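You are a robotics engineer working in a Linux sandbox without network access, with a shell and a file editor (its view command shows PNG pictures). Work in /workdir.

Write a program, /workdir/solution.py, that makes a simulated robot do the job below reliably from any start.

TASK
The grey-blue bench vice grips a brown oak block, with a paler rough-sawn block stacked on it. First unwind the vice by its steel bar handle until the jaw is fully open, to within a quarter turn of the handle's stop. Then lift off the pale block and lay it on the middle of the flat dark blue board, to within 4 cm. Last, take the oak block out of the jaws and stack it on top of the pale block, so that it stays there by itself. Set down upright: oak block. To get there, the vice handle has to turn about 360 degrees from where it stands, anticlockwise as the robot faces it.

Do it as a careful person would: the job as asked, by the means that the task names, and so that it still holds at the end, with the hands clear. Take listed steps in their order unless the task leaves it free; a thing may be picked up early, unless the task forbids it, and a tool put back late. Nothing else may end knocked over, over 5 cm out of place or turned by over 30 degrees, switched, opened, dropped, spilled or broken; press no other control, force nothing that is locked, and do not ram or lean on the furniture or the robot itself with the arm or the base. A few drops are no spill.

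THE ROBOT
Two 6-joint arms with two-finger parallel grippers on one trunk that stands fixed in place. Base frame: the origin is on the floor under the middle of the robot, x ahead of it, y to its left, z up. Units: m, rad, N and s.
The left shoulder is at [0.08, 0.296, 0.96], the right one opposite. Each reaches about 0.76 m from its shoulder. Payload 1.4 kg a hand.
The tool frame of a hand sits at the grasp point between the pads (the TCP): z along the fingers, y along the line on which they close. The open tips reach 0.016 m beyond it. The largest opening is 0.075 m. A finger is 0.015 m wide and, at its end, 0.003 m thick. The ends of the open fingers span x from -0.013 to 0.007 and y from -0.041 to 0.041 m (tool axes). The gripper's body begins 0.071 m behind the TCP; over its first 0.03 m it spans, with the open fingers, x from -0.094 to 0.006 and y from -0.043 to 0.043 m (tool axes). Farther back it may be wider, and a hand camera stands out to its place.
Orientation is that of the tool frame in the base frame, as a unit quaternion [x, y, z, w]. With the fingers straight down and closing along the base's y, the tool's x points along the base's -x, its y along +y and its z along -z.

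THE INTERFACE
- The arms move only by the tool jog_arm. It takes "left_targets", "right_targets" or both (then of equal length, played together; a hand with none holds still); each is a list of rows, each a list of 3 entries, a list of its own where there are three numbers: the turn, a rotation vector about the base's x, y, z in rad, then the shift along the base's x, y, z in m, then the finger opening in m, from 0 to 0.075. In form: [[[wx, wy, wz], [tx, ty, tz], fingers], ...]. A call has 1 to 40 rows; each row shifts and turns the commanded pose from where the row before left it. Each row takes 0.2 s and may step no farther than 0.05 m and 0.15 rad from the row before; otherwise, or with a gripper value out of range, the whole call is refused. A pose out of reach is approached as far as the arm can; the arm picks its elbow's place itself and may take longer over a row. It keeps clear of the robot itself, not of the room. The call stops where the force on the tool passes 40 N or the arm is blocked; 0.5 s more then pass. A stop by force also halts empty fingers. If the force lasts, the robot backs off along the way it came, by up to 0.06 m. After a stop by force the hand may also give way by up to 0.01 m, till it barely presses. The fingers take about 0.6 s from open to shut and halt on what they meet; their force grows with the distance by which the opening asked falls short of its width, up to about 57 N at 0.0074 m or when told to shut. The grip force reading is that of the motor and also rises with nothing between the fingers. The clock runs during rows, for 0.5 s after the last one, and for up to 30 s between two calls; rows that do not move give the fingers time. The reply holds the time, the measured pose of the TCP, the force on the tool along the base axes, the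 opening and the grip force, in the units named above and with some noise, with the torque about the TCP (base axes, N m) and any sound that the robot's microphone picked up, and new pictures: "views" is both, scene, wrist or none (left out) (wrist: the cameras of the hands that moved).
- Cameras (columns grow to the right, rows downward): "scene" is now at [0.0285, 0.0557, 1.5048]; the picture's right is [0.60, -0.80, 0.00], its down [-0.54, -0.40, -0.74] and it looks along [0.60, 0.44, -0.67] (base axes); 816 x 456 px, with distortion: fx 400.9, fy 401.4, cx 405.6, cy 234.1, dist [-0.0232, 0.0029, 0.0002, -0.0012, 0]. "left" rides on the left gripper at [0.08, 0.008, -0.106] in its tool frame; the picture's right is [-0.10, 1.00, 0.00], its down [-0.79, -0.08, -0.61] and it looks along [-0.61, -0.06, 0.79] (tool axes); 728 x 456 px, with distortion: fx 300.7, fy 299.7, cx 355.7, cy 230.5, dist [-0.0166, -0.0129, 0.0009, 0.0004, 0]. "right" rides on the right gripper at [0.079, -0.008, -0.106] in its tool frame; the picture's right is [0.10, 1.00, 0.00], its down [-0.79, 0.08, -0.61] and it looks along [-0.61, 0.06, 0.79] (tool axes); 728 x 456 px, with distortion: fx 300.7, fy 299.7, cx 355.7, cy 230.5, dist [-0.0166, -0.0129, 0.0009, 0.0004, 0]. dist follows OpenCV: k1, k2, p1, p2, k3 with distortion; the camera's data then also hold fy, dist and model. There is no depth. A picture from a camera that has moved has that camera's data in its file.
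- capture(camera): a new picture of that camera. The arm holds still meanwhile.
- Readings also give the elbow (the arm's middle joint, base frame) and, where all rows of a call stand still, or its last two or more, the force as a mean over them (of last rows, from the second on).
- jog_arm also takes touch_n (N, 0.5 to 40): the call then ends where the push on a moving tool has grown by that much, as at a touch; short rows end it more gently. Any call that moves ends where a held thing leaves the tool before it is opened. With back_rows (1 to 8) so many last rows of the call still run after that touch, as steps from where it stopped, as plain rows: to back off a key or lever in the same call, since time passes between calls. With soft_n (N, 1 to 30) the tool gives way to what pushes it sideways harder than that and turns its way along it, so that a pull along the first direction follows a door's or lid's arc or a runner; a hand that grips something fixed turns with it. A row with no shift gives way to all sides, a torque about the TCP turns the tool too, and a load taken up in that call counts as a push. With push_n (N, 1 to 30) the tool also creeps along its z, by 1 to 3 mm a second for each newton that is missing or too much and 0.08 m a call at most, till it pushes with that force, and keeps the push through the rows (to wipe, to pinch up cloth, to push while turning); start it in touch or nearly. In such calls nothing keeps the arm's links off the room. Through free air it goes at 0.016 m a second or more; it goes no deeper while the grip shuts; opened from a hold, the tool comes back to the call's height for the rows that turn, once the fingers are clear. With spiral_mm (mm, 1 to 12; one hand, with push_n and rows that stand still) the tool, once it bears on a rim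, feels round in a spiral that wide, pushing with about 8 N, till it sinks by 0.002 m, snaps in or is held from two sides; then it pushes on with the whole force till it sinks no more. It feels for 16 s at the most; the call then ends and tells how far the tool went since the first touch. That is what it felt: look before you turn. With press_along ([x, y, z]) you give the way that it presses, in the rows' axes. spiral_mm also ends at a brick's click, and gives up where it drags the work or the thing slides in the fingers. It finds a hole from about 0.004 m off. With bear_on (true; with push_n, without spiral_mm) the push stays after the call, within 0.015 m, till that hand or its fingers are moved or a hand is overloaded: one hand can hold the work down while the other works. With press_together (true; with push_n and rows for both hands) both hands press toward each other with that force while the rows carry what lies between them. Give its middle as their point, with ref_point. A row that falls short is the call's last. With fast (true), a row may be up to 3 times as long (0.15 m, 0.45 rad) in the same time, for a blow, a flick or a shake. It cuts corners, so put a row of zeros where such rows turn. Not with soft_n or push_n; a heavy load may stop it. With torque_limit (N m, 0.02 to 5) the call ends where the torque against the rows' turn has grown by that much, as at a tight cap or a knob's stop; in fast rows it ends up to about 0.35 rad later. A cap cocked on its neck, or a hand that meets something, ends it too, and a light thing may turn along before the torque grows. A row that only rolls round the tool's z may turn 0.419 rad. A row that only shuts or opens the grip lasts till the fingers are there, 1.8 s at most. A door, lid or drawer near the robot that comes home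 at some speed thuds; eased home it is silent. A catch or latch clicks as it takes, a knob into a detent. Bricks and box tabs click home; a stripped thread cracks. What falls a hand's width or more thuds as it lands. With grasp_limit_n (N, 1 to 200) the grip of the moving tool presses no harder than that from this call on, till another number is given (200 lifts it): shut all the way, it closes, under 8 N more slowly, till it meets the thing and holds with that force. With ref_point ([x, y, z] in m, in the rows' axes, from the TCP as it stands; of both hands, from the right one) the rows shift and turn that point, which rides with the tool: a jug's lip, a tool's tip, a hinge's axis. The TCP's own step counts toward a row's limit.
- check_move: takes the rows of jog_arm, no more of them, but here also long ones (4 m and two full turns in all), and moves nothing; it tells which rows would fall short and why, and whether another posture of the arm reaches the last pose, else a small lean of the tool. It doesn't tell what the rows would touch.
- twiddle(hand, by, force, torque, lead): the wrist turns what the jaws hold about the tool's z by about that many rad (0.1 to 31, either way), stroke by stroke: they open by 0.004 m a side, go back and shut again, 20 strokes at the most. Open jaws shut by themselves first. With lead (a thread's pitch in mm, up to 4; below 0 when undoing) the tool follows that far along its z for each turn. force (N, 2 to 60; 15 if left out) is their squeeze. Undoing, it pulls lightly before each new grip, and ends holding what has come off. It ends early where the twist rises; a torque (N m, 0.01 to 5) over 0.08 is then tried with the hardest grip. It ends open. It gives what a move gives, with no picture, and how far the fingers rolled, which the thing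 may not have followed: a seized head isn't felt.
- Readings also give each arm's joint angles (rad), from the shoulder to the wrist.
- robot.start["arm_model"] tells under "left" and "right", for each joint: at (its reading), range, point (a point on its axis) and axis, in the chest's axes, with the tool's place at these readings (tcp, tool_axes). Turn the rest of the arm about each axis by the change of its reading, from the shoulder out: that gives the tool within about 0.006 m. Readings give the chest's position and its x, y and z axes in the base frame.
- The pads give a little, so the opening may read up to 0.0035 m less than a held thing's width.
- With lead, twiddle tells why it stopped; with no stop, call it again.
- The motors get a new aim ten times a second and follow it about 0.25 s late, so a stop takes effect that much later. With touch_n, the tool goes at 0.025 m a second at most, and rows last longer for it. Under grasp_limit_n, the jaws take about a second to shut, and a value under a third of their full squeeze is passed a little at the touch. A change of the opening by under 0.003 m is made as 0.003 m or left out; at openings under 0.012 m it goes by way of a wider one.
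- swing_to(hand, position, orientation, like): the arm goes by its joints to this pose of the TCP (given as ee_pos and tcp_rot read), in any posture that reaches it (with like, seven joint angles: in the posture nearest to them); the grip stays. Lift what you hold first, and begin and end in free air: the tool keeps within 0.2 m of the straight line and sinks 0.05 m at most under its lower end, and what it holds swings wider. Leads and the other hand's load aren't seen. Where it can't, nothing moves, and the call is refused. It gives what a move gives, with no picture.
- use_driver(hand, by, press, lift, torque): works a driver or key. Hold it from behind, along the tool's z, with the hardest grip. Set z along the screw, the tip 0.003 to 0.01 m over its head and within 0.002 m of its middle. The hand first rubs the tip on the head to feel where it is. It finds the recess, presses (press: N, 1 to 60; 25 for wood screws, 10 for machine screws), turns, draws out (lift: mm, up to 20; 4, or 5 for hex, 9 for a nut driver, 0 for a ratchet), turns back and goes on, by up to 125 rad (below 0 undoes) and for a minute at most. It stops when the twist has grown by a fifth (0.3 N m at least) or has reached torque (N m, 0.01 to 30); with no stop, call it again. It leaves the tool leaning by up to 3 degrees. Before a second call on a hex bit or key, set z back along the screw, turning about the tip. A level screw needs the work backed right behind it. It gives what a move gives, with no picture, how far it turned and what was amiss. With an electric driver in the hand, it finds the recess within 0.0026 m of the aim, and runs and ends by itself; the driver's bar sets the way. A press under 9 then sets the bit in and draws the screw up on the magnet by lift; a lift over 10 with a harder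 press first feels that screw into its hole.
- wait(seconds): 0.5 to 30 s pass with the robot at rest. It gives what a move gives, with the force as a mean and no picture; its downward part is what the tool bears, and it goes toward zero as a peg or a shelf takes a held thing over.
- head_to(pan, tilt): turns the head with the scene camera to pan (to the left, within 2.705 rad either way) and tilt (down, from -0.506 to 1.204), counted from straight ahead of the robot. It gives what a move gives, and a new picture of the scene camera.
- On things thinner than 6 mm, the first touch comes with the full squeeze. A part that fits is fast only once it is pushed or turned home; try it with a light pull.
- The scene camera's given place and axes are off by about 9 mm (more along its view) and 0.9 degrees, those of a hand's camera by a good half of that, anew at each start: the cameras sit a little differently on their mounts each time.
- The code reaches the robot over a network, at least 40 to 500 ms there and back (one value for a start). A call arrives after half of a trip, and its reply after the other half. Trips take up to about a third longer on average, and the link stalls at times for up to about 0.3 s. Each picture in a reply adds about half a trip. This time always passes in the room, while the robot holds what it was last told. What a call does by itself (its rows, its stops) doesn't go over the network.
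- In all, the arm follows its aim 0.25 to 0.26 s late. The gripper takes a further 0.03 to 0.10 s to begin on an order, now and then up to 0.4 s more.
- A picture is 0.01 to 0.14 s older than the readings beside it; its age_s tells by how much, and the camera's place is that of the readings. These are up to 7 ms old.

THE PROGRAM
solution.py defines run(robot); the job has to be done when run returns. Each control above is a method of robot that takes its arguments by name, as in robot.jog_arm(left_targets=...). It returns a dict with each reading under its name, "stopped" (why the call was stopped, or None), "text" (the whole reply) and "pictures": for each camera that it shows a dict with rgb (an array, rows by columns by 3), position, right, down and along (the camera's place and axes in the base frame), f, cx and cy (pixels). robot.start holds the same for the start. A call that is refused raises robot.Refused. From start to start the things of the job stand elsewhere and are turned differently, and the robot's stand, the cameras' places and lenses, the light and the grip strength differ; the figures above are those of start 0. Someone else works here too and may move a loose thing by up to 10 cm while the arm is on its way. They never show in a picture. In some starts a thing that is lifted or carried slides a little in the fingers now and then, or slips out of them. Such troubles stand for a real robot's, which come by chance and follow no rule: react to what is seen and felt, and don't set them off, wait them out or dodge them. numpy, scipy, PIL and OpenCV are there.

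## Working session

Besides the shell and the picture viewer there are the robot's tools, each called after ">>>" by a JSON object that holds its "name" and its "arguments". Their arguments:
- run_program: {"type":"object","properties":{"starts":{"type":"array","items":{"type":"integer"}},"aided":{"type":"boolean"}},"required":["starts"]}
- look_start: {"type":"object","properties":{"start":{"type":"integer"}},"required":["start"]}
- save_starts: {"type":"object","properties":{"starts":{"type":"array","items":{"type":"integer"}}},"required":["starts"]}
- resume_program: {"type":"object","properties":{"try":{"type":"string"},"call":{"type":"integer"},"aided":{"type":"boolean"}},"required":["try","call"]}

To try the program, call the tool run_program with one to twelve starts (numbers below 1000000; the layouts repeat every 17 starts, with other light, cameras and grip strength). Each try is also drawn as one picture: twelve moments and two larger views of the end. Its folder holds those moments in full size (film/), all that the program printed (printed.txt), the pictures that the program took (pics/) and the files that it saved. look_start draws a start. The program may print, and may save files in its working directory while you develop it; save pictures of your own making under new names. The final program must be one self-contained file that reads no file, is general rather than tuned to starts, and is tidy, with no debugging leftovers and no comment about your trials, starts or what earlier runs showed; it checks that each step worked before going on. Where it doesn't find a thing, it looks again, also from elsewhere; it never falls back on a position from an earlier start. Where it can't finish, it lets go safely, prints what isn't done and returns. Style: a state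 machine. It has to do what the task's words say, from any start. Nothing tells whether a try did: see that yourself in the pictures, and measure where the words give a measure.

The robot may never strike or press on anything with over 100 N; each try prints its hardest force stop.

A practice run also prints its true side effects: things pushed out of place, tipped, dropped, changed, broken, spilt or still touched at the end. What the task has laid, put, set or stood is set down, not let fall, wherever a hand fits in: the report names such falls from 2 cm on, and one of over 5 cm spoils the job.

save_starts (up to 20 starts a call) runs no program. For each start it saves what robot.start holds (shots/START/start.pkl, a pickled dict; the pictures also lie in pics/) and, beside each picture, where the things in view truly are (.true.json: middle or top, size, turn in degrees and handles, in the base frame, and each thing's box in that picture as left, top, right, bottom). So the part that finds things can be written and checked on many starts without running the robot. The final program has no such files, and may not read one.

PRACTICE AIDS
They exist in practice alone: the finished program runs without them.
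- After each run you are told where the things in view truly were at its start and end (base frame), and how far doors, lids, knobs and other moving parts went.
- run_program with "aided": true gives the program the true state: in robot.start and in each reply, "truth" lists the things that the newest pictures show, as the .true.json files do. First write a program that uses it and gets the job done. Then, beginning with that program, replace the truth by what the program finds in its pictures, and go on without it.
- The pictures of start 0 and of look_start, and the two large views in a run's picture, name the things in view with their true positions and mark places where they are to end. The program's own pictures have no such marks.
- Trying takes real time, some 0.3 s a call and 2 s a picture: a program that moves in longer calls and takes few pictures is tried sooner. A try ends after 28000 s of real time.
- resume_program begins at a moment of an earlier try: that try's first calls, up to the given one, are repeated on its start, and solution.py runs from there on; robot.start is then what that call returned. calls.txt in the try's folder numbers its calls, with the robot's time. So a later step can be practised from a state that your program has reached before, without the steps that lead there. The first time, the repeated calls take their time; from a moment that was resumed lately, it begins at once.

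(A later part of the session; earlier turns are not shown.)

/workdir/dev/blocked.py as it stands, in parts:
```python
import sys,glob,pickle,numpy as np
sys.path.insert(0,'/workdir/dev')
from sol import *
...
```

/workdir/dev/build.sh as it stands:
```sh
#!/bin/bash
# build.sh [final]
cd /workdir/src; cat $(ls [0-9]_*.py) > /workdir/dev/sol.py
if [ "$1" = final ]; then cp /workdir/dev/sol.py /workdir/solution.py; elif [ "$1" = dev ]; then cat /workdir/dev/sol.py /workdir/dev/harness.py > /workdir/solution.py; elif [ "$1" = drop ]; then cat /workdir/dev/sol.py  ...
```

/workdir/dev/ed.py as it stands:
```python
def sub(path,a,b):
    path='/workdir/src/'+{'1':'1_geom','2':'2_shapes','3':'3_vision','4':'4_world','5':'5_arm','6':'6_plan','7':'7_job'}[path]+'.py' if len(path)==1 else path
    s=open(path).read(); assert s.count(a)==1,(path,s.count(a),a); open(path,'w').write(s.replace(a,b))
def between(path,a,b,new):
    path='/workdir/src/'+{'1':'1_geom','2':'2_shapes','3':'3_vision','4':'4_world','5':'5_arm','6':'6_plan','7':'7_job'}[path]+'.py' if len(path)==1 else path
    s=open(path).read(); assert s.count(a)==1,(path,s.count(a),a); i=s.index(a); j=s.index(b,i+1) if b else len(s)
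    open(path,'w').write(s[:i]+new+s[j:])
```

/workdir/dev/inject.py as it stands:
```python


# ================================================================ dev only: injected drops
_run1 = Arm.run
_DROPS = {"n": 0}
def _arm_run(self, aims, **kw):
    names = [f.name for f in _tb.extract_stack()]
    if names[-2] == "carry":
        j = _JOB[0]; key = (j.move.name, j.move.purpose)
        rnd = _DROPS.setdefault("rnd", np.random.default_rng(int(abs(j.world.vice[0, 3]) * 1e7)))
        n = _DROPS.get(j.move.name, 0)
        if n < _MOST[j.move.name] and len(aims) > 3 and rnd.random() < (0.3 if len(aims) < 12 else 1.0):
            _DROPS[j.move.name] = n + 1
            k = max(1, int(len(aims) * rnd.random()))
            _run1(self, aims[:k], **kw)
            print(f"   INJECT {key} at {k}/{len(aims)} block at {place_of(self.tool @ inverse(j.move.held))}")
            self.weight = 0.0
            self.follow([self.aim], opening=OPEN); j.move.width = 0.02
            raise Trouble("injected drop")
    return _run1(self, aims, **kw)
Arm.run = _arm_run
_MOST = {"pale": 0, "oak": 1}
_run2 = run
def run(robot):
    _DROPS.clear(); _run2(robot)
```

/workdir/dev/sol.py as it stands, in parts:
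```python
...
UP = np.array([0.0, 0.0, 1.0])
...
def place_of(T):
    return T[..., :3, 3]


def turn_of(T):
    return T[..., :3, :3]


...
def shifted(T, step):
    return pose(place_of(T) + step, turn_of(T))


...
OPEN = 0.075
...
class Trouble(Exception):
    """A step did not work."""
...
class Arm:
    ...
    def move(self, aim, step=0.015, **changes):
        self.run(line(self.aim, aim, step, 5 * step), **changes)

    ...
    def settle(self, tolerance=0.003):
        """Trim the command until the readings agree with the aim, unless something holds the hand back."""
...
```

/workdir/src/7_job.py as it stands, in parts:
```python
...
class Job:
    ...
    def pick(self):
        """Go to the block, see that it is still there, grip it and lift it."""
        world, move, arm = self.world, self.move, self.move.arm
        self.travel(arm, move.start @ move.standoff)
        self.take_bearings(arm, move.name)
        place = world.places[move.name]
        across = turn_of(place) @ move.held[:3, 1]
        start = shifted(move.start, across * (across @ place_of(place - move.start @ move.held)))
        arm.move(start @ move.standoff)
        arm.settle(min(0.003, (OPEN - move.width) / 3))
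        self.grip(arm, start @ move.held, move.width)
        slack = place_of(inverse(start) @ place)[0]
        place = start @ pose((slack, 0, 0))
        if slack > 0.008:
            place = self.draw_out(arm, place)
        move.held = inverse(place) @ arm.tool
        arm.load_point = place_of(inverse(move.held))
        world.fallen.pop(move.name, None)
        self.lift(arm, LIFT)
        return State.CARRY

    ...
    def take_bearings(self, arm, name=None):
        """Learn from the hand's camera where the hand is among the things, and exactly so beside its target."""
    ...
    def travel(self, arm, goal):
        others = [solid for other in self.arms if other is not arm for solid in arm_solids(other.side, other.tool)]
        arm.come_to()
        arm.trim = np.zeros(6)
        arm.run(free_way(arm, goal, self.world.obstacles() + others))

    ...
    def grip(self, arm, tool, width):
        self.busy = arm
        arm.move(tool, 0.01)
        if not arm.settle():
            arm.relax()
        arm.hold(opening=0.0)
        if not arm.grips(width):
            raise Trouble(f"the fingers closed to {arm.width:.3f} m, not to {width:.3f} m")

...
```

```bash
cd /workdir; grep -h "INJECT\|MOVE oak" runs/014_start{59,60,61,62,63,64}/printed.txt | cut -c1-150; python dev/show.py 14_62 128 160 | cut -c1-190 | grep -v "settle/hold"
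```

```text
   MOVE oak left stack d=0.053 h=0.004 pitch=35 goal=[0.6603 0.5108 1.0087] y24
   INJECT ('oak', 'stack') at 2/6 block at [0.641  0.1514 1.054 ]
   MOVE oak left aside d=-0.000 h=0.004 pitch=60 goal=[0.5368 0.2639 0.9442] y45
   MOVE oak left stack d=-0.000 h=0.016 pitch=30 goal=[0.6601 0.5106 1.0091] y24
   MOVE oak left stack d=0.053 h=0.004 pitch=35 goal=[0.6497 0.6221 0.9846] y17
   INJECT ('oak', 'stack') at 24/25 block at [0.6464 0.6105 1.0173]
   MOVE oak left aside d=0.060 h=0.000 pitch=0 goal=[0.6003 0.6251 0.9847] y48
   MOVE oak left stack d=0.030 h=0.004 pitch=20 goal=[0.6458 0.6319 0.9846] y8
   MOVE oak left stack d=0.053 h=0.004 pitch=35 goal=[0.73   0.4286 0.9765] y12
   INJECT ('oak', 'stack') at 1/5 block at [0.6535 0.1001 1.0134]
   MOVE oak left stack d=0.053 h=0.004 pitch=35 goal=[0.7296 0.4285 0.9764] y12
   MOVE oak left stack d=0.053 h=0.004 pitch=40 goal=[0.6322 0.5187 0.9785] y31
   INJECT ('oak', 'stack') at 14/26 block at [0.6445 0.3677 1.0305]
   MOVE oak left aside d=0.060 h=0.000 pitch=0 goal=[0.5936 0.4952 0.9786] y71
   MOVE oak left aside d=0.060 h=0.000 pitch=0 goal=[0.5935 0.495  0.9788] y71
   MOVE oak left aside d=0.060 h=0.000 pitch=0 goal=[0.5933 0.4948 0.9789] y71
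   MOVE oak left aside d=0.060 h=0.000 pitch=0 goal=[0.5932 0.4948 0.979 ] y71
   MOVE oak left stack d=0.053 h=0.004 pitch=45 goal=[0.5868 0.6178 1.0086] y17
   INJECT ('oak', 'stack') at 13/26 block at [0.5146 0.4567 1.0626]
   MOVE oak left aside d=0.030 h=0.025 pitch=50 goal=[0.3324 0.4213 0.943 ] y45
   MOVE oak left aside d=0.030 h=0.025 pitch=50 goal=[0.3324 0.4213 0.943 ] y45
   MOVE oak left aside d=0.060 h=0.000 pitch=0 goal=[0.5446 0.6056 1.0084] y58
   MOVE oak left stack d=0.053 h=0.004 pitch=45 goal=[0.5614 0.6123 1.0082] y11
   INJECT ('oak', 'stack') at 10/23 block at [0.567  0.4292 1.0848]
   MOVE oak left aside d=0.060 h=0.000 pitch=0 goal=[0.5072 0.6022 1.0083] y11
   MOVE oak left stack d=-0.000 h=0.016 pitch=35 goal=[0.5626 0.6136 1.0084] y11
 #128 grip/move/_arm_run l n=8 t=350.8 p=[0.585 0.263 0.933] e=[9 -3 28] [1 -4 0] w=0.074 F=[-9.7, 1.1, 4.8] m=131
 #132 pick/grip/relax l n=1 t=355.0 p=[0.575 0.264 0.900] e=[-1 0 0] [0 0 0] w=0.074 F=[-4.0, 1.5, 0.2] m=130
 #133 grip/hold/_arm_run l n=1 t=356.4 p=[0.575 0.263 0.900] e=[-1 -1 0] [0 0 0] w=0.0 F=[-2.6, 1.2, 0.0] m=130
pick: the fingers closed to 0.000 m, not to 0.070 m
 -> RECOVER cpu=4.7 turned=360 slant=360 lbias=[-15 -3 29][1.2 -2.6 -0.1] rbias=[-2 2 11][-1.8 2.2 1.7]
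== RECOVER
 #134 free_hand/let_go/relax l n=1 t=357.3 p=[0.574 0.263 0.899] e=[-1 0 -1] [0 0 0] w=0.0 F=[-6.6, 2.3, -1.0] m=130
 #135 let_go/hold/_arm_run l n=1 t=358.8 p=[0.574 0.263 0.899] e=[-1 0 -1] [0 0 0] w=0.075 F=[-1.8, 0.5, -0.1] m=130
 #136 recover/free_hand/let_go l n=8 t=361.1 p=[0.527 0.241 0.944] e=[0 -1 -2] [0 0 0] w=0.075 F=[4.7, -1.1, -0.3] m=141
 -> ASSESS cpu=0.0 turned=360 slant=360 lbias=[-15 -3 29][1.2 -2.6 -0.1] rbias=[-2 2 11][-1.8 2.2 1.7]
== ASSESS
 #137 park/travel/_arm_run l n=21 t=367.6 p=[0.219 0.581 1.241] e=[0 -4 -1] [0 0 0] w=0.075 F=[1.6, 0.6, 1.8] m=77
 #138 capture assess
 truth pale[0.612, 0.517, 0.941]y122t0 oak[0.658, 0.3, 0.922]y-159t90 board[0.605, 0.511, 0.909]y-164t0 h1.1
 fit v21 search board [0.625 0.512 0.889] y15.8 t0.3 -true=[21 2 -20] moved=[0 0 0] [0.2 0.2 0] found=0.97 col=0.54 n=119 merit=0.57
 fit v21 search oak [0.672 0.297 0.903] y20.7 t90.0 -true=[15 -2 -18] moved=[41 8 2] [-0.1 0.4 -2.9] found=0.86 col=0.99 n=83 merit=0.62
 fit v21 search pale [0.631 0.518 0.921] y31.5 t0.2 -true=[20 1 -20] moved=[0 0 0] [-0.1 -0.2 0] found=0.95 col=0.81 n=103 merit=0.69
 -> PICK cpu=9.7 turned=360 slant=360 lbias=[-15 -3 29][1.2 -2.6 -0.1] rbias=[-2 2 11][-1.8 2.2 1.7]
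 MOVE oak left aside d=0.060 h=0.000 pitch=0 goal=[0.593 0.495 0.978] y71
== PICK
 #139 pick/travel/_arm_run l n=22 t=382.8 p=[0.566 0.255 0.950] e=[0 -2 -2] [0 1 0] w=0.075 F=[-2.0, 1.6, 0.8] m=119
 #140 capture pick/take_bearings
 fit v22 take_bearings moved=[2 2 -1] [-0.1 0.2 -0.1] found=0.58 col=0.55 n=705 merit=0.23
 fit v22 <lambda> oak [0.661 0.297 0.937] y21.0 t90.4 -true=[4 -2 15] moved=[1 1 0] [0.2 0 0.5] found=0.95 col=0.92 n=111 merit=0.75
 fit v22 <lambda> oak [0.661 0.297 0.937] y21.3 t90.4 -true=[4 -2 15] moved=[1 1 0] [0.2 -0.1 0.8] found=0.94 col=0.92 n=112 merit=0.74
 #141 pick/move/_arm_run l n=1 t=386.8 p=[0.565 0.257 0.952] e=[-1 -1 -1] [0 0 0] w=0.075 F=[-2.0, -0.2, 1.2] m=118
 #142 grip/move/_arm_run l n=7 t=388.9 p=[0.620 0.277 0.931] e=[4 0 24] [1 -3 0] w=0.075 F=[-7.5, -0.8, 3.4] m=100
 #146 pick/grip/relax l n=1 t=393.1 p=[0.610 0.275 0.898] e=[-1 -2 -1] [0 0 0] w=0.075 F=[-8.2, 0.7, -2.0] m=101
 #147 grip/hold/_arm_run l n=1 t=394.6 p=[0.611 0.275 0.898] e=[-1 -2 -1] [0 0 0] w=0.0 F=[-1.4, -0.1, -0.1] m=101
pick: the fingers closed to 0.000 m, not to 0.070 m
 -> RECOVER cpu=4.5 turned=360 slant=360 lbias=[-13 -2 28][1.3 -2.4 0.3] rbias=[-2 2 11][-1.8 2.2 1.7]
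== RECOVER
 #148 free_hand/let_go/relax l n=1 t=395.6 p=[0.610 0.274 0.898] e=[-1 -1 -1] [0 0 0] w=0.0 F=[-3.5, -0.5, -0.7] m=101
 #149 let_go/hold/_arm_run l n=1 t=396.9 p=[0.611 0.274 0.898] e=[0 -1 0] [0 0 0] w=0.075 F=[0.9, -0.2, 0.4] m=101
 #150 recover/free_hand/let_go l n=7 t=399.0 p=[0.563 0.254 0.944] e=[1 -2 -2] [0 1 0] w=0.075 F=[5.6, -0.5, 0.5] m=118
 -> ASSESS cpu=0.0 turned=360 slant=360 lbias=[-13 -2 28][1.3 -2.4 0.3] rbias=[-2 2 11][-1.8 2.2 1.7]
== ASSESS
 #151 park/travel/_arm_run l n=22 t=405.6 p=[0.215 0.581 1.242] e=[-1 -3 -1] [0 0 0] w=0.075 F=[0.3, 0.3, -1.1] m=77
 #152 capture assess
 truth pale[0.612, 0.517, 0.941]y122t0 oak[0.698, 0.312, 0.922]y-164t90 board[0.605, 0.511, 0.909]y-164t0 h1.1
 fit v23 search board [0.625 0.512 0.889] y15.8 t0.3 -true=[21 2 -20] moved=[0 0 0] [0.2 0.2 0] found=0.97 col=0.54 n=119 merit=0.57
 fit v23 search oak [0.710 0.309 0.905] y16.3 t90.3 -true=[13 -3 -17] moved=[38 11 2] [0.3 0.3 -4.4] found=0.92 col=0.98 n=106 merit=0.73
 fit v23 search pale [0.631 0.518 0.921] y31.5 t0.2 -true=[20 1 -20] moved=[0 0 0] [-0.1 -0.2 0] found=0.94 col=0.81 n=103 merit=0.67
 -> PICK cpu=9.7 turned=360 slant=360 lbias=[-13 -2 28][1.3 -2.4 0.3] rbias=[-2 2 11][-1.8 2.2 1.7]
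 MOVE oak left aside d=0.060 h=0.000 pitch=0 goal=[0.593 0.494 0.978] y71
== PICK
 #153 pick/travel/_arm_run l n=22 t=420.7 p=[0.601 0.274 0.955] e=[-1 -3 1] [0 1 0] w=0.075 F=[-1.7, 0.8, 1.2] m=96
 #154 capture pick/take_bearings
 fit v24 take_bearings moved=[2 2 -1] [0.5 0.2 0] found=0.57 col=0.53 n=534 merit=0.21
 fit v24 <lambda> oak [0.703 0.311 0.937] y16.4 t90.7 -true=[5 -1 15] moved=[1 0 0] [-0.3 -0.3 -0.2] found=0.94 col=0.94 n=113 merit=0.74
 fit v24 <lambda> oak [0.702 0.311 0.937] y16.5 t90.7 -true=[5 -1 15] moved=[0 0 0] [-0.3 -0.3 -0.1] found=0.93 col=0.94 n=113 merit=0.73
 #155 pick/move/_arm_run l n=1 t=424.8 p=[0.601 0.273 0.952] e=[0 -4 -2] [0 1 0] w=0.075 F=[-5.6, 0.2, -1.8] m=95
 #158 grip/move/_arm_run l n=7 t=429.2 p=[0.659 0.295 0.939] e=[6 3 30] [1 -4 0] w=0.075 F=[-7.7, -1.6, 3.5] m=70
```

```bash
cd /workdir; python dev/show.py 14_63 70 115 | cut -c1-190 | grep -v "settle/hold" | head -90
```

```text
 #70 carry/_arm_run l n=13 t=194.4 p=[0.460 0.468 1.065] e=[0 -1 -3] [0 0 0] w=0.044 F=[-5.7, -3.8, -7.8] m=68
 INJECT ('oak', 'stack') at 13/26 block at [0.514 0.456 1.062]
 #71 carry/_arm_run l n=1 t=195.9 p=[0.461 0.469 1.065] e=[1 0 -3] [0 0 0] w=0.074 F=[-2.8, -1.6, -1.6] m=68
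 !! None ['heard: thud']
carry: injected drop
 -> RECOVER cpu=0.2 turned=357 slant=357 lbias=[8 8 -2][1.3 -2.2 -0.1] rbias=[4 7 2][2.1 0 -0.7]
== RECOVER
 #72 free_hand/let_go/relax l n=1 t=196.9 p=[0.461 0.468 1.061] e=[0 -1 -4] [0 0 0] w=0.074 F=[2.0, 2.6, 3.3] m=70
 #73 let_go/hold/_arm_run l n=1 t=197.9 p=[0.461 0.468 1.061] e=[0 -1 -4] [0 0 0] w=0.074 F=[1.7, 1.0, 1.7] m=70
 #74 recover/free_hand/let_go l n=9 t=200.5 p=[0.403 0.482 1.119] e=[0 0 -7] [0 1 0] w=0.074 F=[-1.0, -2.2, -4.7] m=40
 -> ASSESS cpu=0.0 turned=357 slant=357 lbias=[8 8 -2][1.3 -2.2 -0.1] rbias=[4 7 2][2.1 0 -0.7]
== ASSESS
 #75 park/travel/_arm_run l n=15 t=204.6 p=[0.195 0.573 1.270] e=[0 -1 -4] [0 1 0] w=0.074 F=[-0.4, -1.3, -4.8] m=77
 #76 capture assess
 truth pale[0.593, 0.618, 0.941]y107t0 oak[0.503, 0.434, 0.94]y166t82 board[0.58, 0.611, 0.909]y-120t0 h1.7
 fit v11 search board [0.573 0.612 0.918] y59.9 t0.4 -true=[-6 1 10] moved=[0 2 0] [0.3 -0.3 0] found=0.62 col=0.43 n=114 merit=0.20  (+10 next ['0.20', '0.19'])
 fit v11 search oak [0.498 0.446 0.930] y172.8 t90.2 -true=[-5 13 -10] moved=[0 0 0] [-0.2 -0.3 2.8] found=0.58 col=0.91 n=96 merit=0.28  (+22 next ['0.26', '0.26'])
 fit v11 tilted_guesses oak [0.497 0.442 0.956] y151.1 t131.7 -true=[-5 9 17] moved=[-1 -4 -1] [-3.4 -0.2 -0.3] found=0.73 col=0.98 n=70 merit=0.43
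 fit v11 tilted_guesses oak [0.526 0.438 0.958] y17.6 t50.5 -true=[24 4 18] moved=[-7 -1 0] [-2.8 3.8 3.5] found=0.68 col=0.97 n=111 merit=0.40
 fit v11 tilted_guesses oak [0.483 0.443 0.959] y13.1 t48.0 -true=[-19 9 20] moved=[-1 -3 2] [-2 -1 -0.9] found=0.66 col=0.99 n=84 merit=0.37
 fit v11 tilted_guesses oak [0.481 0.450 0.956] y87.3 t91.7 -true=[-21 16 17] moved=[-3 4 -1] [5 1.5 -4.7] found=0.62 col=0.98 n=81 merit=0.32
 fit v11 tilted_guesses oak [0.436 0.429 0.955] y32.2 t69.1 -true=[-66 -4 15] moved=[2 5 -3] [2.3 2.3 -2.4] found=0.80 col=0.99 n=54 merit=0.50
 fit v11 tilted_guesses oak [0.489 0.428 0.955] y155.8 t94.4 -true=[-13 -6 15] moved=[-2 3 -3] [-2.2 5.3 4] found=0.83 col=0.94 n=83 merit=0.55
 fit v11 tilted_guesses oak [0.509 0.450 0.944] y148.1 t129.4 -true=[6 17 4] moved=[-25 11 -14] [-3.8 -3.1 -2.7] found=0.57 col=0.98 n=77 merit=0.27
 fit v11 tilted_guesses oak [0.481 0.431 0.974] y154.9 t135.0 -true=[-21 -2 34] moved=[12 -15 16] [-2.9 4.2 2.9] found=0.80 col=0.96 n=69 merit=0.51
 fit v11 tilted_guesses oak [0.494 0.440 0.967] y-2.2 t40.8 -true=[-9 6 27] moved=[-4 -6 9] [-4.4 4.6 -2] found=0.69 col=0.96 n=116 merit=0.41
 fit v11 tilted_guesses oak [0.483 0.428 0.963] y159.6 t49.8 -true=[-20 -6 24] moved=[-1 -4 6] [0.1 8.7 -6.3] found=0.62 col=0.95 n=89 merit=0.32
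 fit v11 tilted_guesses oak [0.498 0.452 0.944] y100.7 t98.6 -true=[-5 18 4] moved=[-36 13 -14] [2 8.6 -0.8] found=0.73 col=0.99 n=110 merit=0.46
 fit v11 tilted_guesses oak [0.423 0.417 0.956] y41.8 t117.1 -true=[-80 -16 17] moved=[-5 0 -1] [3.2 4.8 -11.5] found=0.67 col=0.99 n=64 merit=0.36
 fit v11 tilted_guesses oak [0.483 0.436 0.957] y129.0 t64.2 -true=[-20 2 18] moved=[6 -3 0] [1.6 -6.9 3.4] found=0.49 col=0.87 n=106 merit=0.19
 fit v11 tilted_guesses oak [0.485 0.430 0.960] y1.1 t130.1 -true=[-18 -4 21] moved=[1 -2 3] [-4.4 8.1 1.4] found=0.65 col=0.97 n=104 merit=0.36
 fit v11 tilted_guesses oak [0.445 0.466 0.932] y50.1 t133.7 -true=[-57 32 -7] moved=[4 -23 -25] [19.6 -3.1 5.7] found=0.62 col=0.99 n=52 merit=0.30
 fit v11 tilted_guesses oak [0.46 0.416 0.940] y30.0 t32.7 -true=[-43 -17 0] moved=[-10 -1 -18] [7 10.2 -5.9] found=0.37 col=0.93 n=84 merit=0.11
 fit v11 search oak [0.479 0.427 0.980] y151.0 t131.7 -true=[-24 -7 41] moved=[3 1 0] [0 0 -0.1] found=0.83 col=0.95 n=70 merit=0.55  (+5 next ['0.52', '0.50'])
 fit v11 search pale [0.587 0.618 0.951] y17.5 t0.5 -true=[-6 1 10] moved=[1 1 0] [0.5 -0.1 0.2] found=0.95 col=0.67 n=103 merit=0.61
 -> PICK cpu=27.8 turned=357 slant=357 lbias=[8 8 -2][1.3 -2.2 -0.1] rbias=[4 7 2][2.1 0 -0.7]
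 MOVE oak left aside d=0.030 h=0.025 pitch=50 goal=[0.332 0.421 0.943] y45
== PICK
 #77 pick/travel/_arm_run l n=17 t=238.4 p=[0.369 0.426 0.994] e=[2 0 -6] [0 1 0] w=0.074 F=[-1.0, 0.7, 3.1] m=46
 #78 capture pick/take_bearings
 fit v12 take_bearings moved=[-1 -9 15] [0.6 -0.8 -1.7] found=0.48 col=0.62 n=426 merit=0.16
 fit v12 <lambda> oak [0.494 0.431 0.980] y144.5 t49.5 -true=[-8 -3 41] moved=[8 9 -19] [-5 0 -5.4] found=0.29 col=0.72 n=151 merit=0.06
 fit v12 <lambda> oak [0.576 0.399 0.996] y154.5 t52.1 -true=[74 -35 56] moved=[89 -23 -3] [-0.1 -0.3 7.1] found=0.23 col=0.72 n=164 merit=0.04
pick: the oak block is not where it was
 -> RECOVER cpu=4.8 turned=357 slant=357 lbias=[8 8 -2][1.3 -2.2 -0.1] rbias=[4 7 2][2.1 0 -0.7]
== RECOVER
 -> ASSESS cpu=0.0 turned=357 slant=357 lbias=[8 8 -2][1.3 -2.2 -0.1] rbias=[4 7 2][2.1 0 -0.7]
== ASSESS
 #79 park/travel/_arm_run l n=19 t=248.1 p=[0.196 0.576 1.267] e=[1 3 -7] [-1 1 0] w=0.074 F=[0.3, -1.3, -6.3] m=77
 #80 capture assess
 fit v13 search board [0.573 0.612 0.919] y59.9 t0.4 -true=[-6 1 10] moved=[0 0 0] [0.2 -0.3 0] found=0.80 col=0.57 n=80 merit=0.38
 fit v13 search oak [0.478 0.426 0.981] y151.1 t48.2 -true=[-24 -7 41] moved=[-1 0 0] [0 0 0.1] found=0.80 col=0.96 n=70 merit=0.51
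 fit v13 search pale [0.587 0.619 0.951] y17.5 t0.5 -true=[-5 1 10] moved=[0 0 0] [0.5 -0.2 0] found=0.94 col=0.67 n=103 merit=0.59
 -> PICK cpu=13.5 turned=357 slant=357 lbias=[8 8 -2][1.3 -2.2 -0.1] rbias=[4 7 2][2.1 0 -0.7]
 MOVE oak left aside d=0.030 h=0.025 pitch=50 goal=[0.332 0.421 0.943] y45
== PICK
 #81 pick/travel/_arm_run l n=16 t=266.1 p=[0.367 0.425 0.993] e=[1 0 -7] [0 1 0] w=0.074 F=[-0.4, 0.1, 3.1] m=46
 #82 capture pick/take_bearings
 fit v14 take_bearings moved=[-2 -11 15] [0.5 -0.8 -0.8] found=0.48 col=0.62 n=419 merit=0.16
 fit v14 <lambda> oak [0.481 0.407 0.987] y151.7 t51.2 -true=[-21 -27 47] moved=[-3 -15 -12] [-1.5 -0.3 2.4] found=0.34 col=0.57 n=185 merit=0.08
 fit v14 <lambda> oak [0.580 0.401 0.997] y161.8 t51.9 -true=[77 -33 57] moved=[95 -21 -2] [0 -0.2 13.2] found=0.26 col=0.69 n=154 merit=0.05
 #83 pick/move/_arm_run l n=2 t=270.9 p=[0.365 0.426 0.994] e=[-1 0 -6] [0 1 0] w=0.074 F=[0.3, 1.2, -2.1] m=51
 #85 grip/move/_arm_run l n=8 t=274.6 p=[0.440 0.430 0.980] e=[1 1 -4] [0 0 0] w=0.074 F=[-3.9, -1.1, 0.5] m=71
 #87 grip/hold/_arm_run l n=1 t=277.1 p=[0.440 0.429 0.984] e=[1 0 0] [0 0 0] w=0.0 F=[1.3, -0.1, -0.9] m=71
pick: the fingers closed to 0.000 m, not to 0.045 m
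 -> RECOVER cpu=4.9 turned=357 slant=357 lbias=[7 -3 13][1.8 -3 -0.9] rbias=[4 7 2][2.1 0 -0.7]
== RECOVER
 #88 free_hand/let_go/relax l n=1 t=278.2 p=[0.440 0.430 0.981] e=[0 2 -3] [0 0 0] w=0.0 F=[-1.9, -0.6, -2.2] m=72
 #89 let_go/hold/_arm_run l n=1 t=279.6 p=[0.440 0.430 0.981] e=[0 1 -3] [0 0 0] w=0.074 F=[-1.4, -0.8, 0.3] m=72
 #90 recover/free_hand/let_go l n=8 t=282.0 p=[0.368 0.427 1] e=[1 1 -1] [1 0 0] w=0.074 F=[0.4, 0.2, 0.7] m=51
 -> ASSESS cpu=0.0 turned=357 slant=357 lbias=[7 -3 13][1.8 -3 -0.9] rbias=[4 7 2][2.1 0 -0.7]
== ASSESS
 #91 park/travel/_arm_run l n=17 t=287.8 p=[0.199 0.587 1.252] e=[3 3 -6] [-1 1 0] w=0.074 F=[-0.1, -0.5, -4.6] m=77
 #92 capture assess
 truth pale[0.594, 0.618, 0.941]y107t0 oak[0.504, 0.443, 0.932]y149t72 board[0.58, 0.611, 0.909]y-120t0 h1.7
 fit v15 search board [0.574 0.612 0.918] y59.9 t0.5 -true=[-6 1 9] moved=[5 10 1] [0.4 -0.4 -0.1] found=0.78 col=0.54 n=80 merit=0.35  (+11 next ['0.34', '0.33'])
 fit v15 search oak [0.487 0.434 0.943] y149.8 t0.5 -true=[-16 -9 11] moved=[4 2 0] [0.5 0.2 -0.2] found=0.67 col=0.92 n=96 merit=0.36  (+23 next ['0.33', '0.30'])
 fit v15 tilted_guesses oak [0.430 0.431 0.942] y46.5 t86.3 -true=[-73 -12 10] moved=[-4 -8 -16] [-12 6 3.9] found=0.48 col=0.72 n=64 merit=0.15
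 fit v15 tilted_guesses oak [0.456 0.435 0.965] y11.4 t137.5 -true=[-48 -7 33] moved=[14 -11 7] [12.3 7.8 4.4] found=0.69 col=0.93 n=85 merit=0.38
 fit v15 tilted_guesses oak [0.440 0.439 0.966] y33.5 t79.3 -true=[-64 -4 34] moved=[-2 7 8] [-5.5 -9.6 2.3] found=0.58 col=0.97 n=64 merit=0.26
 fit v15 tilted_guesses oak [0.482 0.430 0.949] y151.0 t2.0 -true=[-21 -13 17] moved=[5 5 -9] [1.7 1.1 1] found=0.66 col=0.90 n=96 merit=0.35
 fit v15 tilted_guesses oak [0.474 0.440 0.952] y1.2 t136.7 -true=[-29 -3 21] moved=[5 8 -5] [8.2 1.2 -2.7] found=0.69 col=0.93 n=79 merit=0.38
 fit v15 tilted_guesses oak [0.453 0.443 0.956] y25.0 t75.5 -true=[-50 0 24] moved=[-16 11 -2] [-8.3 -12.4 -1.9] found=0.56 col=0.97 n=65 merit=0.25
 fit v15 tilted_guesses oak [0.487 0.432 0.952] y148.5 t106.7 -true=[-16 -10 20] moved=[11 8 -6] [-14.2 8.7 -1.4] found=0.82 col=0.92 n=99 merit=0.55
 fit v15 tilted_guesses oak [0.491 0.435 0.965] y161.5 t130.3 -true=[-12 -8 34] moved=[14 -4 8] [6.8 9.7 -3.9] found=0.51 col=0.92 n=79 merit=0.21
 fit v15 tilted_guesses oak [0.438 0.44 0.943] y45.0 t74.0 -true=[-66 -3 11] moved=[3 -13 -15] [15.7 1.6 -1.7] found=0.61 col=0.96 n=53 merit=0.28
 fit v15 tilted_guesses oak [0.481 0.432 0.954] y143.0 t46.4 -true=[-22 -11 22] moved=[18 -7 -4] [-3.7 -3.5 -7] found=0.75 col=0.94 n=57 merit=0.43
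 fit v15 tilted_guesses oak [0.441 0.532 0.976] y46.6 t28.8 -true=[-63 89 45] moved=[-1 1 -2] [4.6 7.9 -2.8] found=0.64 col=0.57 n=47 merit=0.22
 fit v15 tilted_guesses oak [0.558 0.594 0.964] y113.8 t54.9 -true=[55 151 32] moved=[-10 6 -15] [-0.9 3.5 3.6] found=0.61 col=0.49 n=67 merit=0.20
 fit v15 tilted_guesses oak [0.460 0.433 0.962] y162.3 t46.7 -true=[-44 -9 30] moved=[33 -27 4] [4.1 10.9 12.3] found=0.50 col=0.84 n=81 merit=0.19
```

```bash
cd /workdir; for f in runs/009*/printed.txt runs/011*/printed.txt runs/013*/printed.txt runs/014*/printed.txt; do grep -B1 "grip/relax" $f | grep -v "grip/relax" | grep -o "#[0-9]* .*e=\[[^]]*\]" | sed "s|^|$(echo $f | cut -d/ -f2) |" | sed 's/jog_arm//; s/n=.*e=/e=/' ; done | head -40; python dev/show.py 14_60 | grep -A14 "MOVE oak left aside" | cut -c1-170; python dev/show.py 14_64 | grep -A14 "MOVE oak left aside" | cut -c1-170
```

```text
014_start62 #131  settle/hold/_arm_run l e=[-1. -1. -5.]
014_start62 #145  settle/hold/_arm_run l e=[-5.  0. -8.]
014_start62 #161  settle/hold/_arm_run l e=[-4. -1. -6.]
014_start62 #175  settle/hold/_arm_run l e=[ 2. -0.  7.]
014_start63 #101  settle/hold/_arm_run l e=[4. 0. 7.]
 MOVE oak left aside d=0.060 h=0.000 pitch=0 goal=[0.600 0.625 0.984] y48
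== PICK
 #78 pick/travel/_arm_run l n=18 t=219.4 p=[0.533 0.517 0.974] e=[-1 0 -1] [0 1 0] w=0.074 F=[3.4, 1.7, 3.3] m=99
 #79 capture pick/take_bearings
 fit v12 take_bearings moved=[-2 0 3] [1.8 2.6 0.3] found=0.63 col=0.55 n=466 merit=0.27
 fit v12 <lambda> oak [0.652 0.531 0.942] y7.8 t93.1 -true=[5 -3 1] moved=[0 0 0] [0.1 -0.2 0.3] found=0.97 col=1.00 n=104 merit=0.82
 fit v12 <lambda> oak [0.652 0.532 0.942] y8.4 t93.0 -true=[5 -2 1] moved=[0 1 1] [0.1 -0.2 0.8] found=0.98 col=1.00 n=105 merit=0.83
 #80 pick/move/_arm_run l n=1 t=223.3 p=[0.533 0.517 0.970] e=[-2 -1 -5] [0 1 0] w=0.074 F=[-7.8, -3.2, -2.9] m=100
 #81 settle/hold/_arm_run l n=2 t=224.4 p=[0.534 0.517 0.974] e=[0 -1 -1] [0 0 0] w=0.074 F=[-1.5, -1.3, -1.4] m=100
 #82 grip/move/_arm_run l n=8 t=226.7 p=[0.586 0.528 0.929] e=[-1 0 -1] [0 0 0] w=0.074 F=[-5.5, -1.3, -0.9] m=75
 #83 grip/hold/_arm_run l n=1 t=228.3 p=[0.587 0.528 0.929] e=[0 0 -1] [0 0 0] w=0.069 F=[-4.7, -1.7, 0.7] m=75
 #84 lift/hold/_arm_run l n=4 t=229.8 p=[0.588 0.529 0.931] e=[1 1 1] [0 0 0] w=0.069 F=[-10.8, -5.6, -5.1] m=75
 #85 lift/move/_arm_run l n=6 t=231.7 p=[0.587 0.527 0.953] e=[0 -1 -7] [-1 1 0] w=0.069 F=[-0.2, 1.2, -5.9] m=62
 -> CARRY cpu=2.8 turned=361 slant=361 lbias=[5 -5 16][3 0.4 -3.4] rbias=[-1 2 26][3.5 0.8 -1]
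== CARRY
 MOVE oak left aside d=0.060 h=0.000 pitch=0 goal=[0.507 0.602 1.008] y11
== PICK
 #85 pick/travel/_arm_run l n=17 t=238.7 p=[0.501 0.487 1.002] e=[-1 -2 -1] [0 0 0] w=0.074 F=[3.4, 1.1, 2.5] m=116
 #86 capture pick/take_bearings
 fit v13 take_bearings moved=[0 -3 -3] [0 -1.9 0.1] found=0.66 col=0.67 n=526 merit=0.33
 fit v13 <lambda> oak [0.611 0.463 0.938] y153.7 t69.7 -true=[5 0 5] moved=[-2 1 1] [-1.1 1.4 -0.8] found=0.89 col=0.84 n=149 merit=0.64
 fit v13 <lambda> oak [0.611 0.463 0.938] y153.8 t69.1 -true=[5 0 5] moved=[-2 1 1] [-0.7 1.1 -0.6] found=0.88 col=0.84 n=149 merit=0.62
 #87 pick/move/_arm_run l n=1 t=243.2 p=[0.501 0.485 1.001] e=[-1 -4 -2] [0 1 -1] w=0.074 F=[2.4, 0.1, 1.6] m=117
 #88 settle/hold/_arm_run l n=2 t=244.2 p=[0.503 0.489 1.002] e=[0 -1 -1] [0 0 0] w=0.074 F=[-2.1, -1.8, -0.5] m=117
 #89 grip/move/_arm_run l n=8 t=246.5 p=[0.554 0.489 0.949] e=[-1 1 -1] [0 0 0] w=0.074 F=[-6.5, -2.1, -1.1] m=105
 #90 grip/hold/_arm_run l n=1 t=248.0 p=[0.554 0.488 0.949] e=[-1 0 -1] [0 0 0] w=0.069 F=[-4.6, -0.8, 0.0] m=105
 #91 lift/hold/_arm_run l n=4 t=249.5 p=[0.556 0.489 0.952] e=[1 1 3] [0 0 0] w=0.069 F=[-3.4, 0.0, -1.9] m=105
 #92 lift/move/_arm_run l n=6 t=251.4 p=[0.555 0.488 0.973] e=[0 0 -7] [0 1 0] w=0.069 F=[-1.4, -0.5, -6.5] m=91
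 -> CARRY cpu=3.5 turned=358 slant=358 lbias=[2 3 -10][-2.8 -0.7 -0.1] rbias=[5 6 2][0.5 -3.1 -1.3]
== CARRY
```

```bash
cd /workdir; cat runs/009*/printed.txt runs/010*/printed.txt runs/011*/printed.txt runs/013*/printed.txt runs/014*/printed.txt | grep "grip/move" | grep -o "e=\[[^]]*\]" | python -c "
import sys,numpy as np
v=np.array([[float(x) for x in l.strip()[3:-1].split()] for l in sys.stdin]); n=np.linalg.norm(v,axis=1); print(len(n),np.sort(n)[::-1][:16].round())"
python - <<'EOF'
import sys; sys.path.insert(0,'/workdir/dev')
from ed import *
between('7','        self.travel(arm, move.start @ move.standoff)\n','        slack = place_of','''        place = world.places[move.name]
        across = turn_of(place) @ move.held[:3, 1]
        start = shifted(move.start, across * (across @ place_of(place - move.start @ move.held)))
        stations = [start @ move.standoff]
        if move.width > OPEN - 0.01:
            stations = [shifted(start @ move.held, 0.045 * UP)] * 2
        self.travel(arm, move.start @ move.standoff)
        for station in stations:
            self.take_bearings(arm, move.name)
            arm.move(station)
            arm.settle(min(0.003, (OPEN - move.width) / 3))
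        self.grip(arm, start @ move.held, move.width)
''')
sub('7','''        """Go to the block, see that it is still there, grip it and lift it."""''','''        """Go to the block, see that it is still there, grip it and lift it.

        Where the fingers have hardly any room round it, they are lined up once more from just above it.
        """''')
sub('7','''        arm.move(tool, 0.01)
        if not arm.settle():''','''        arm.move(tool, 0.01)
        if np.linalg.norm(place_of(tool - arm.tool)) > 0.02:
            raise Trouble("the open fingers have met something")
        if not arm.settle():''')
EOF
sed -n '/def pick/,/def carry/p' src/7_job.py
```

```text
282 [31. 30. 27. 24. 23. 13. 11.  8.  7.  7.  7.  7.  6.  6.  6.  6.]
    def pick(self):
        """Go to the block, see that it is still there, grip it and lift it.

        Where the fingers have hardly any room round it, they are lined up once more from just above it.
        """
        world, move, arm = self.world, self.move, self.move.arm
        place = world.places[move.name]
        across = turn_of(place) @ move.held[:3, 1]
        start = shifted(move.start, across * (across @ place_of(place - move.start @ move.held)))
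        stations = [start @ move.standoff]
        if move.width > OPEN - 0.01:
            stations = [shifted(start @ move.held, 0.045 * UP)] * 2
        self.travel(arm, move.start @ move.standoff)
        for station in stations:
            self.take_bearings(arm, move.name)
            arm.move(station)
            arm.settle(min(0.003, (OPEN - move.width) / 3))
        self.grip(arm, start @ move.held, move.width)
        slack = place_of(inverse(start) @ place)[0]
        place = start @ pose((slack, 0, 0))
        if slack > 0.008:
            place = self.draw_out(arm, place)
        move.held = inverse(place) @ arm.tool
        arm.load_point = place_of(inverse(move.held))
        world.fallen.pop(move.name, None)
        self.lift(arm, LIFT)
        return State.CARRY

    def carry(self):
```

```bash
cd /workdir; bash dev/build.sh drop
```

```text
(no output)
```

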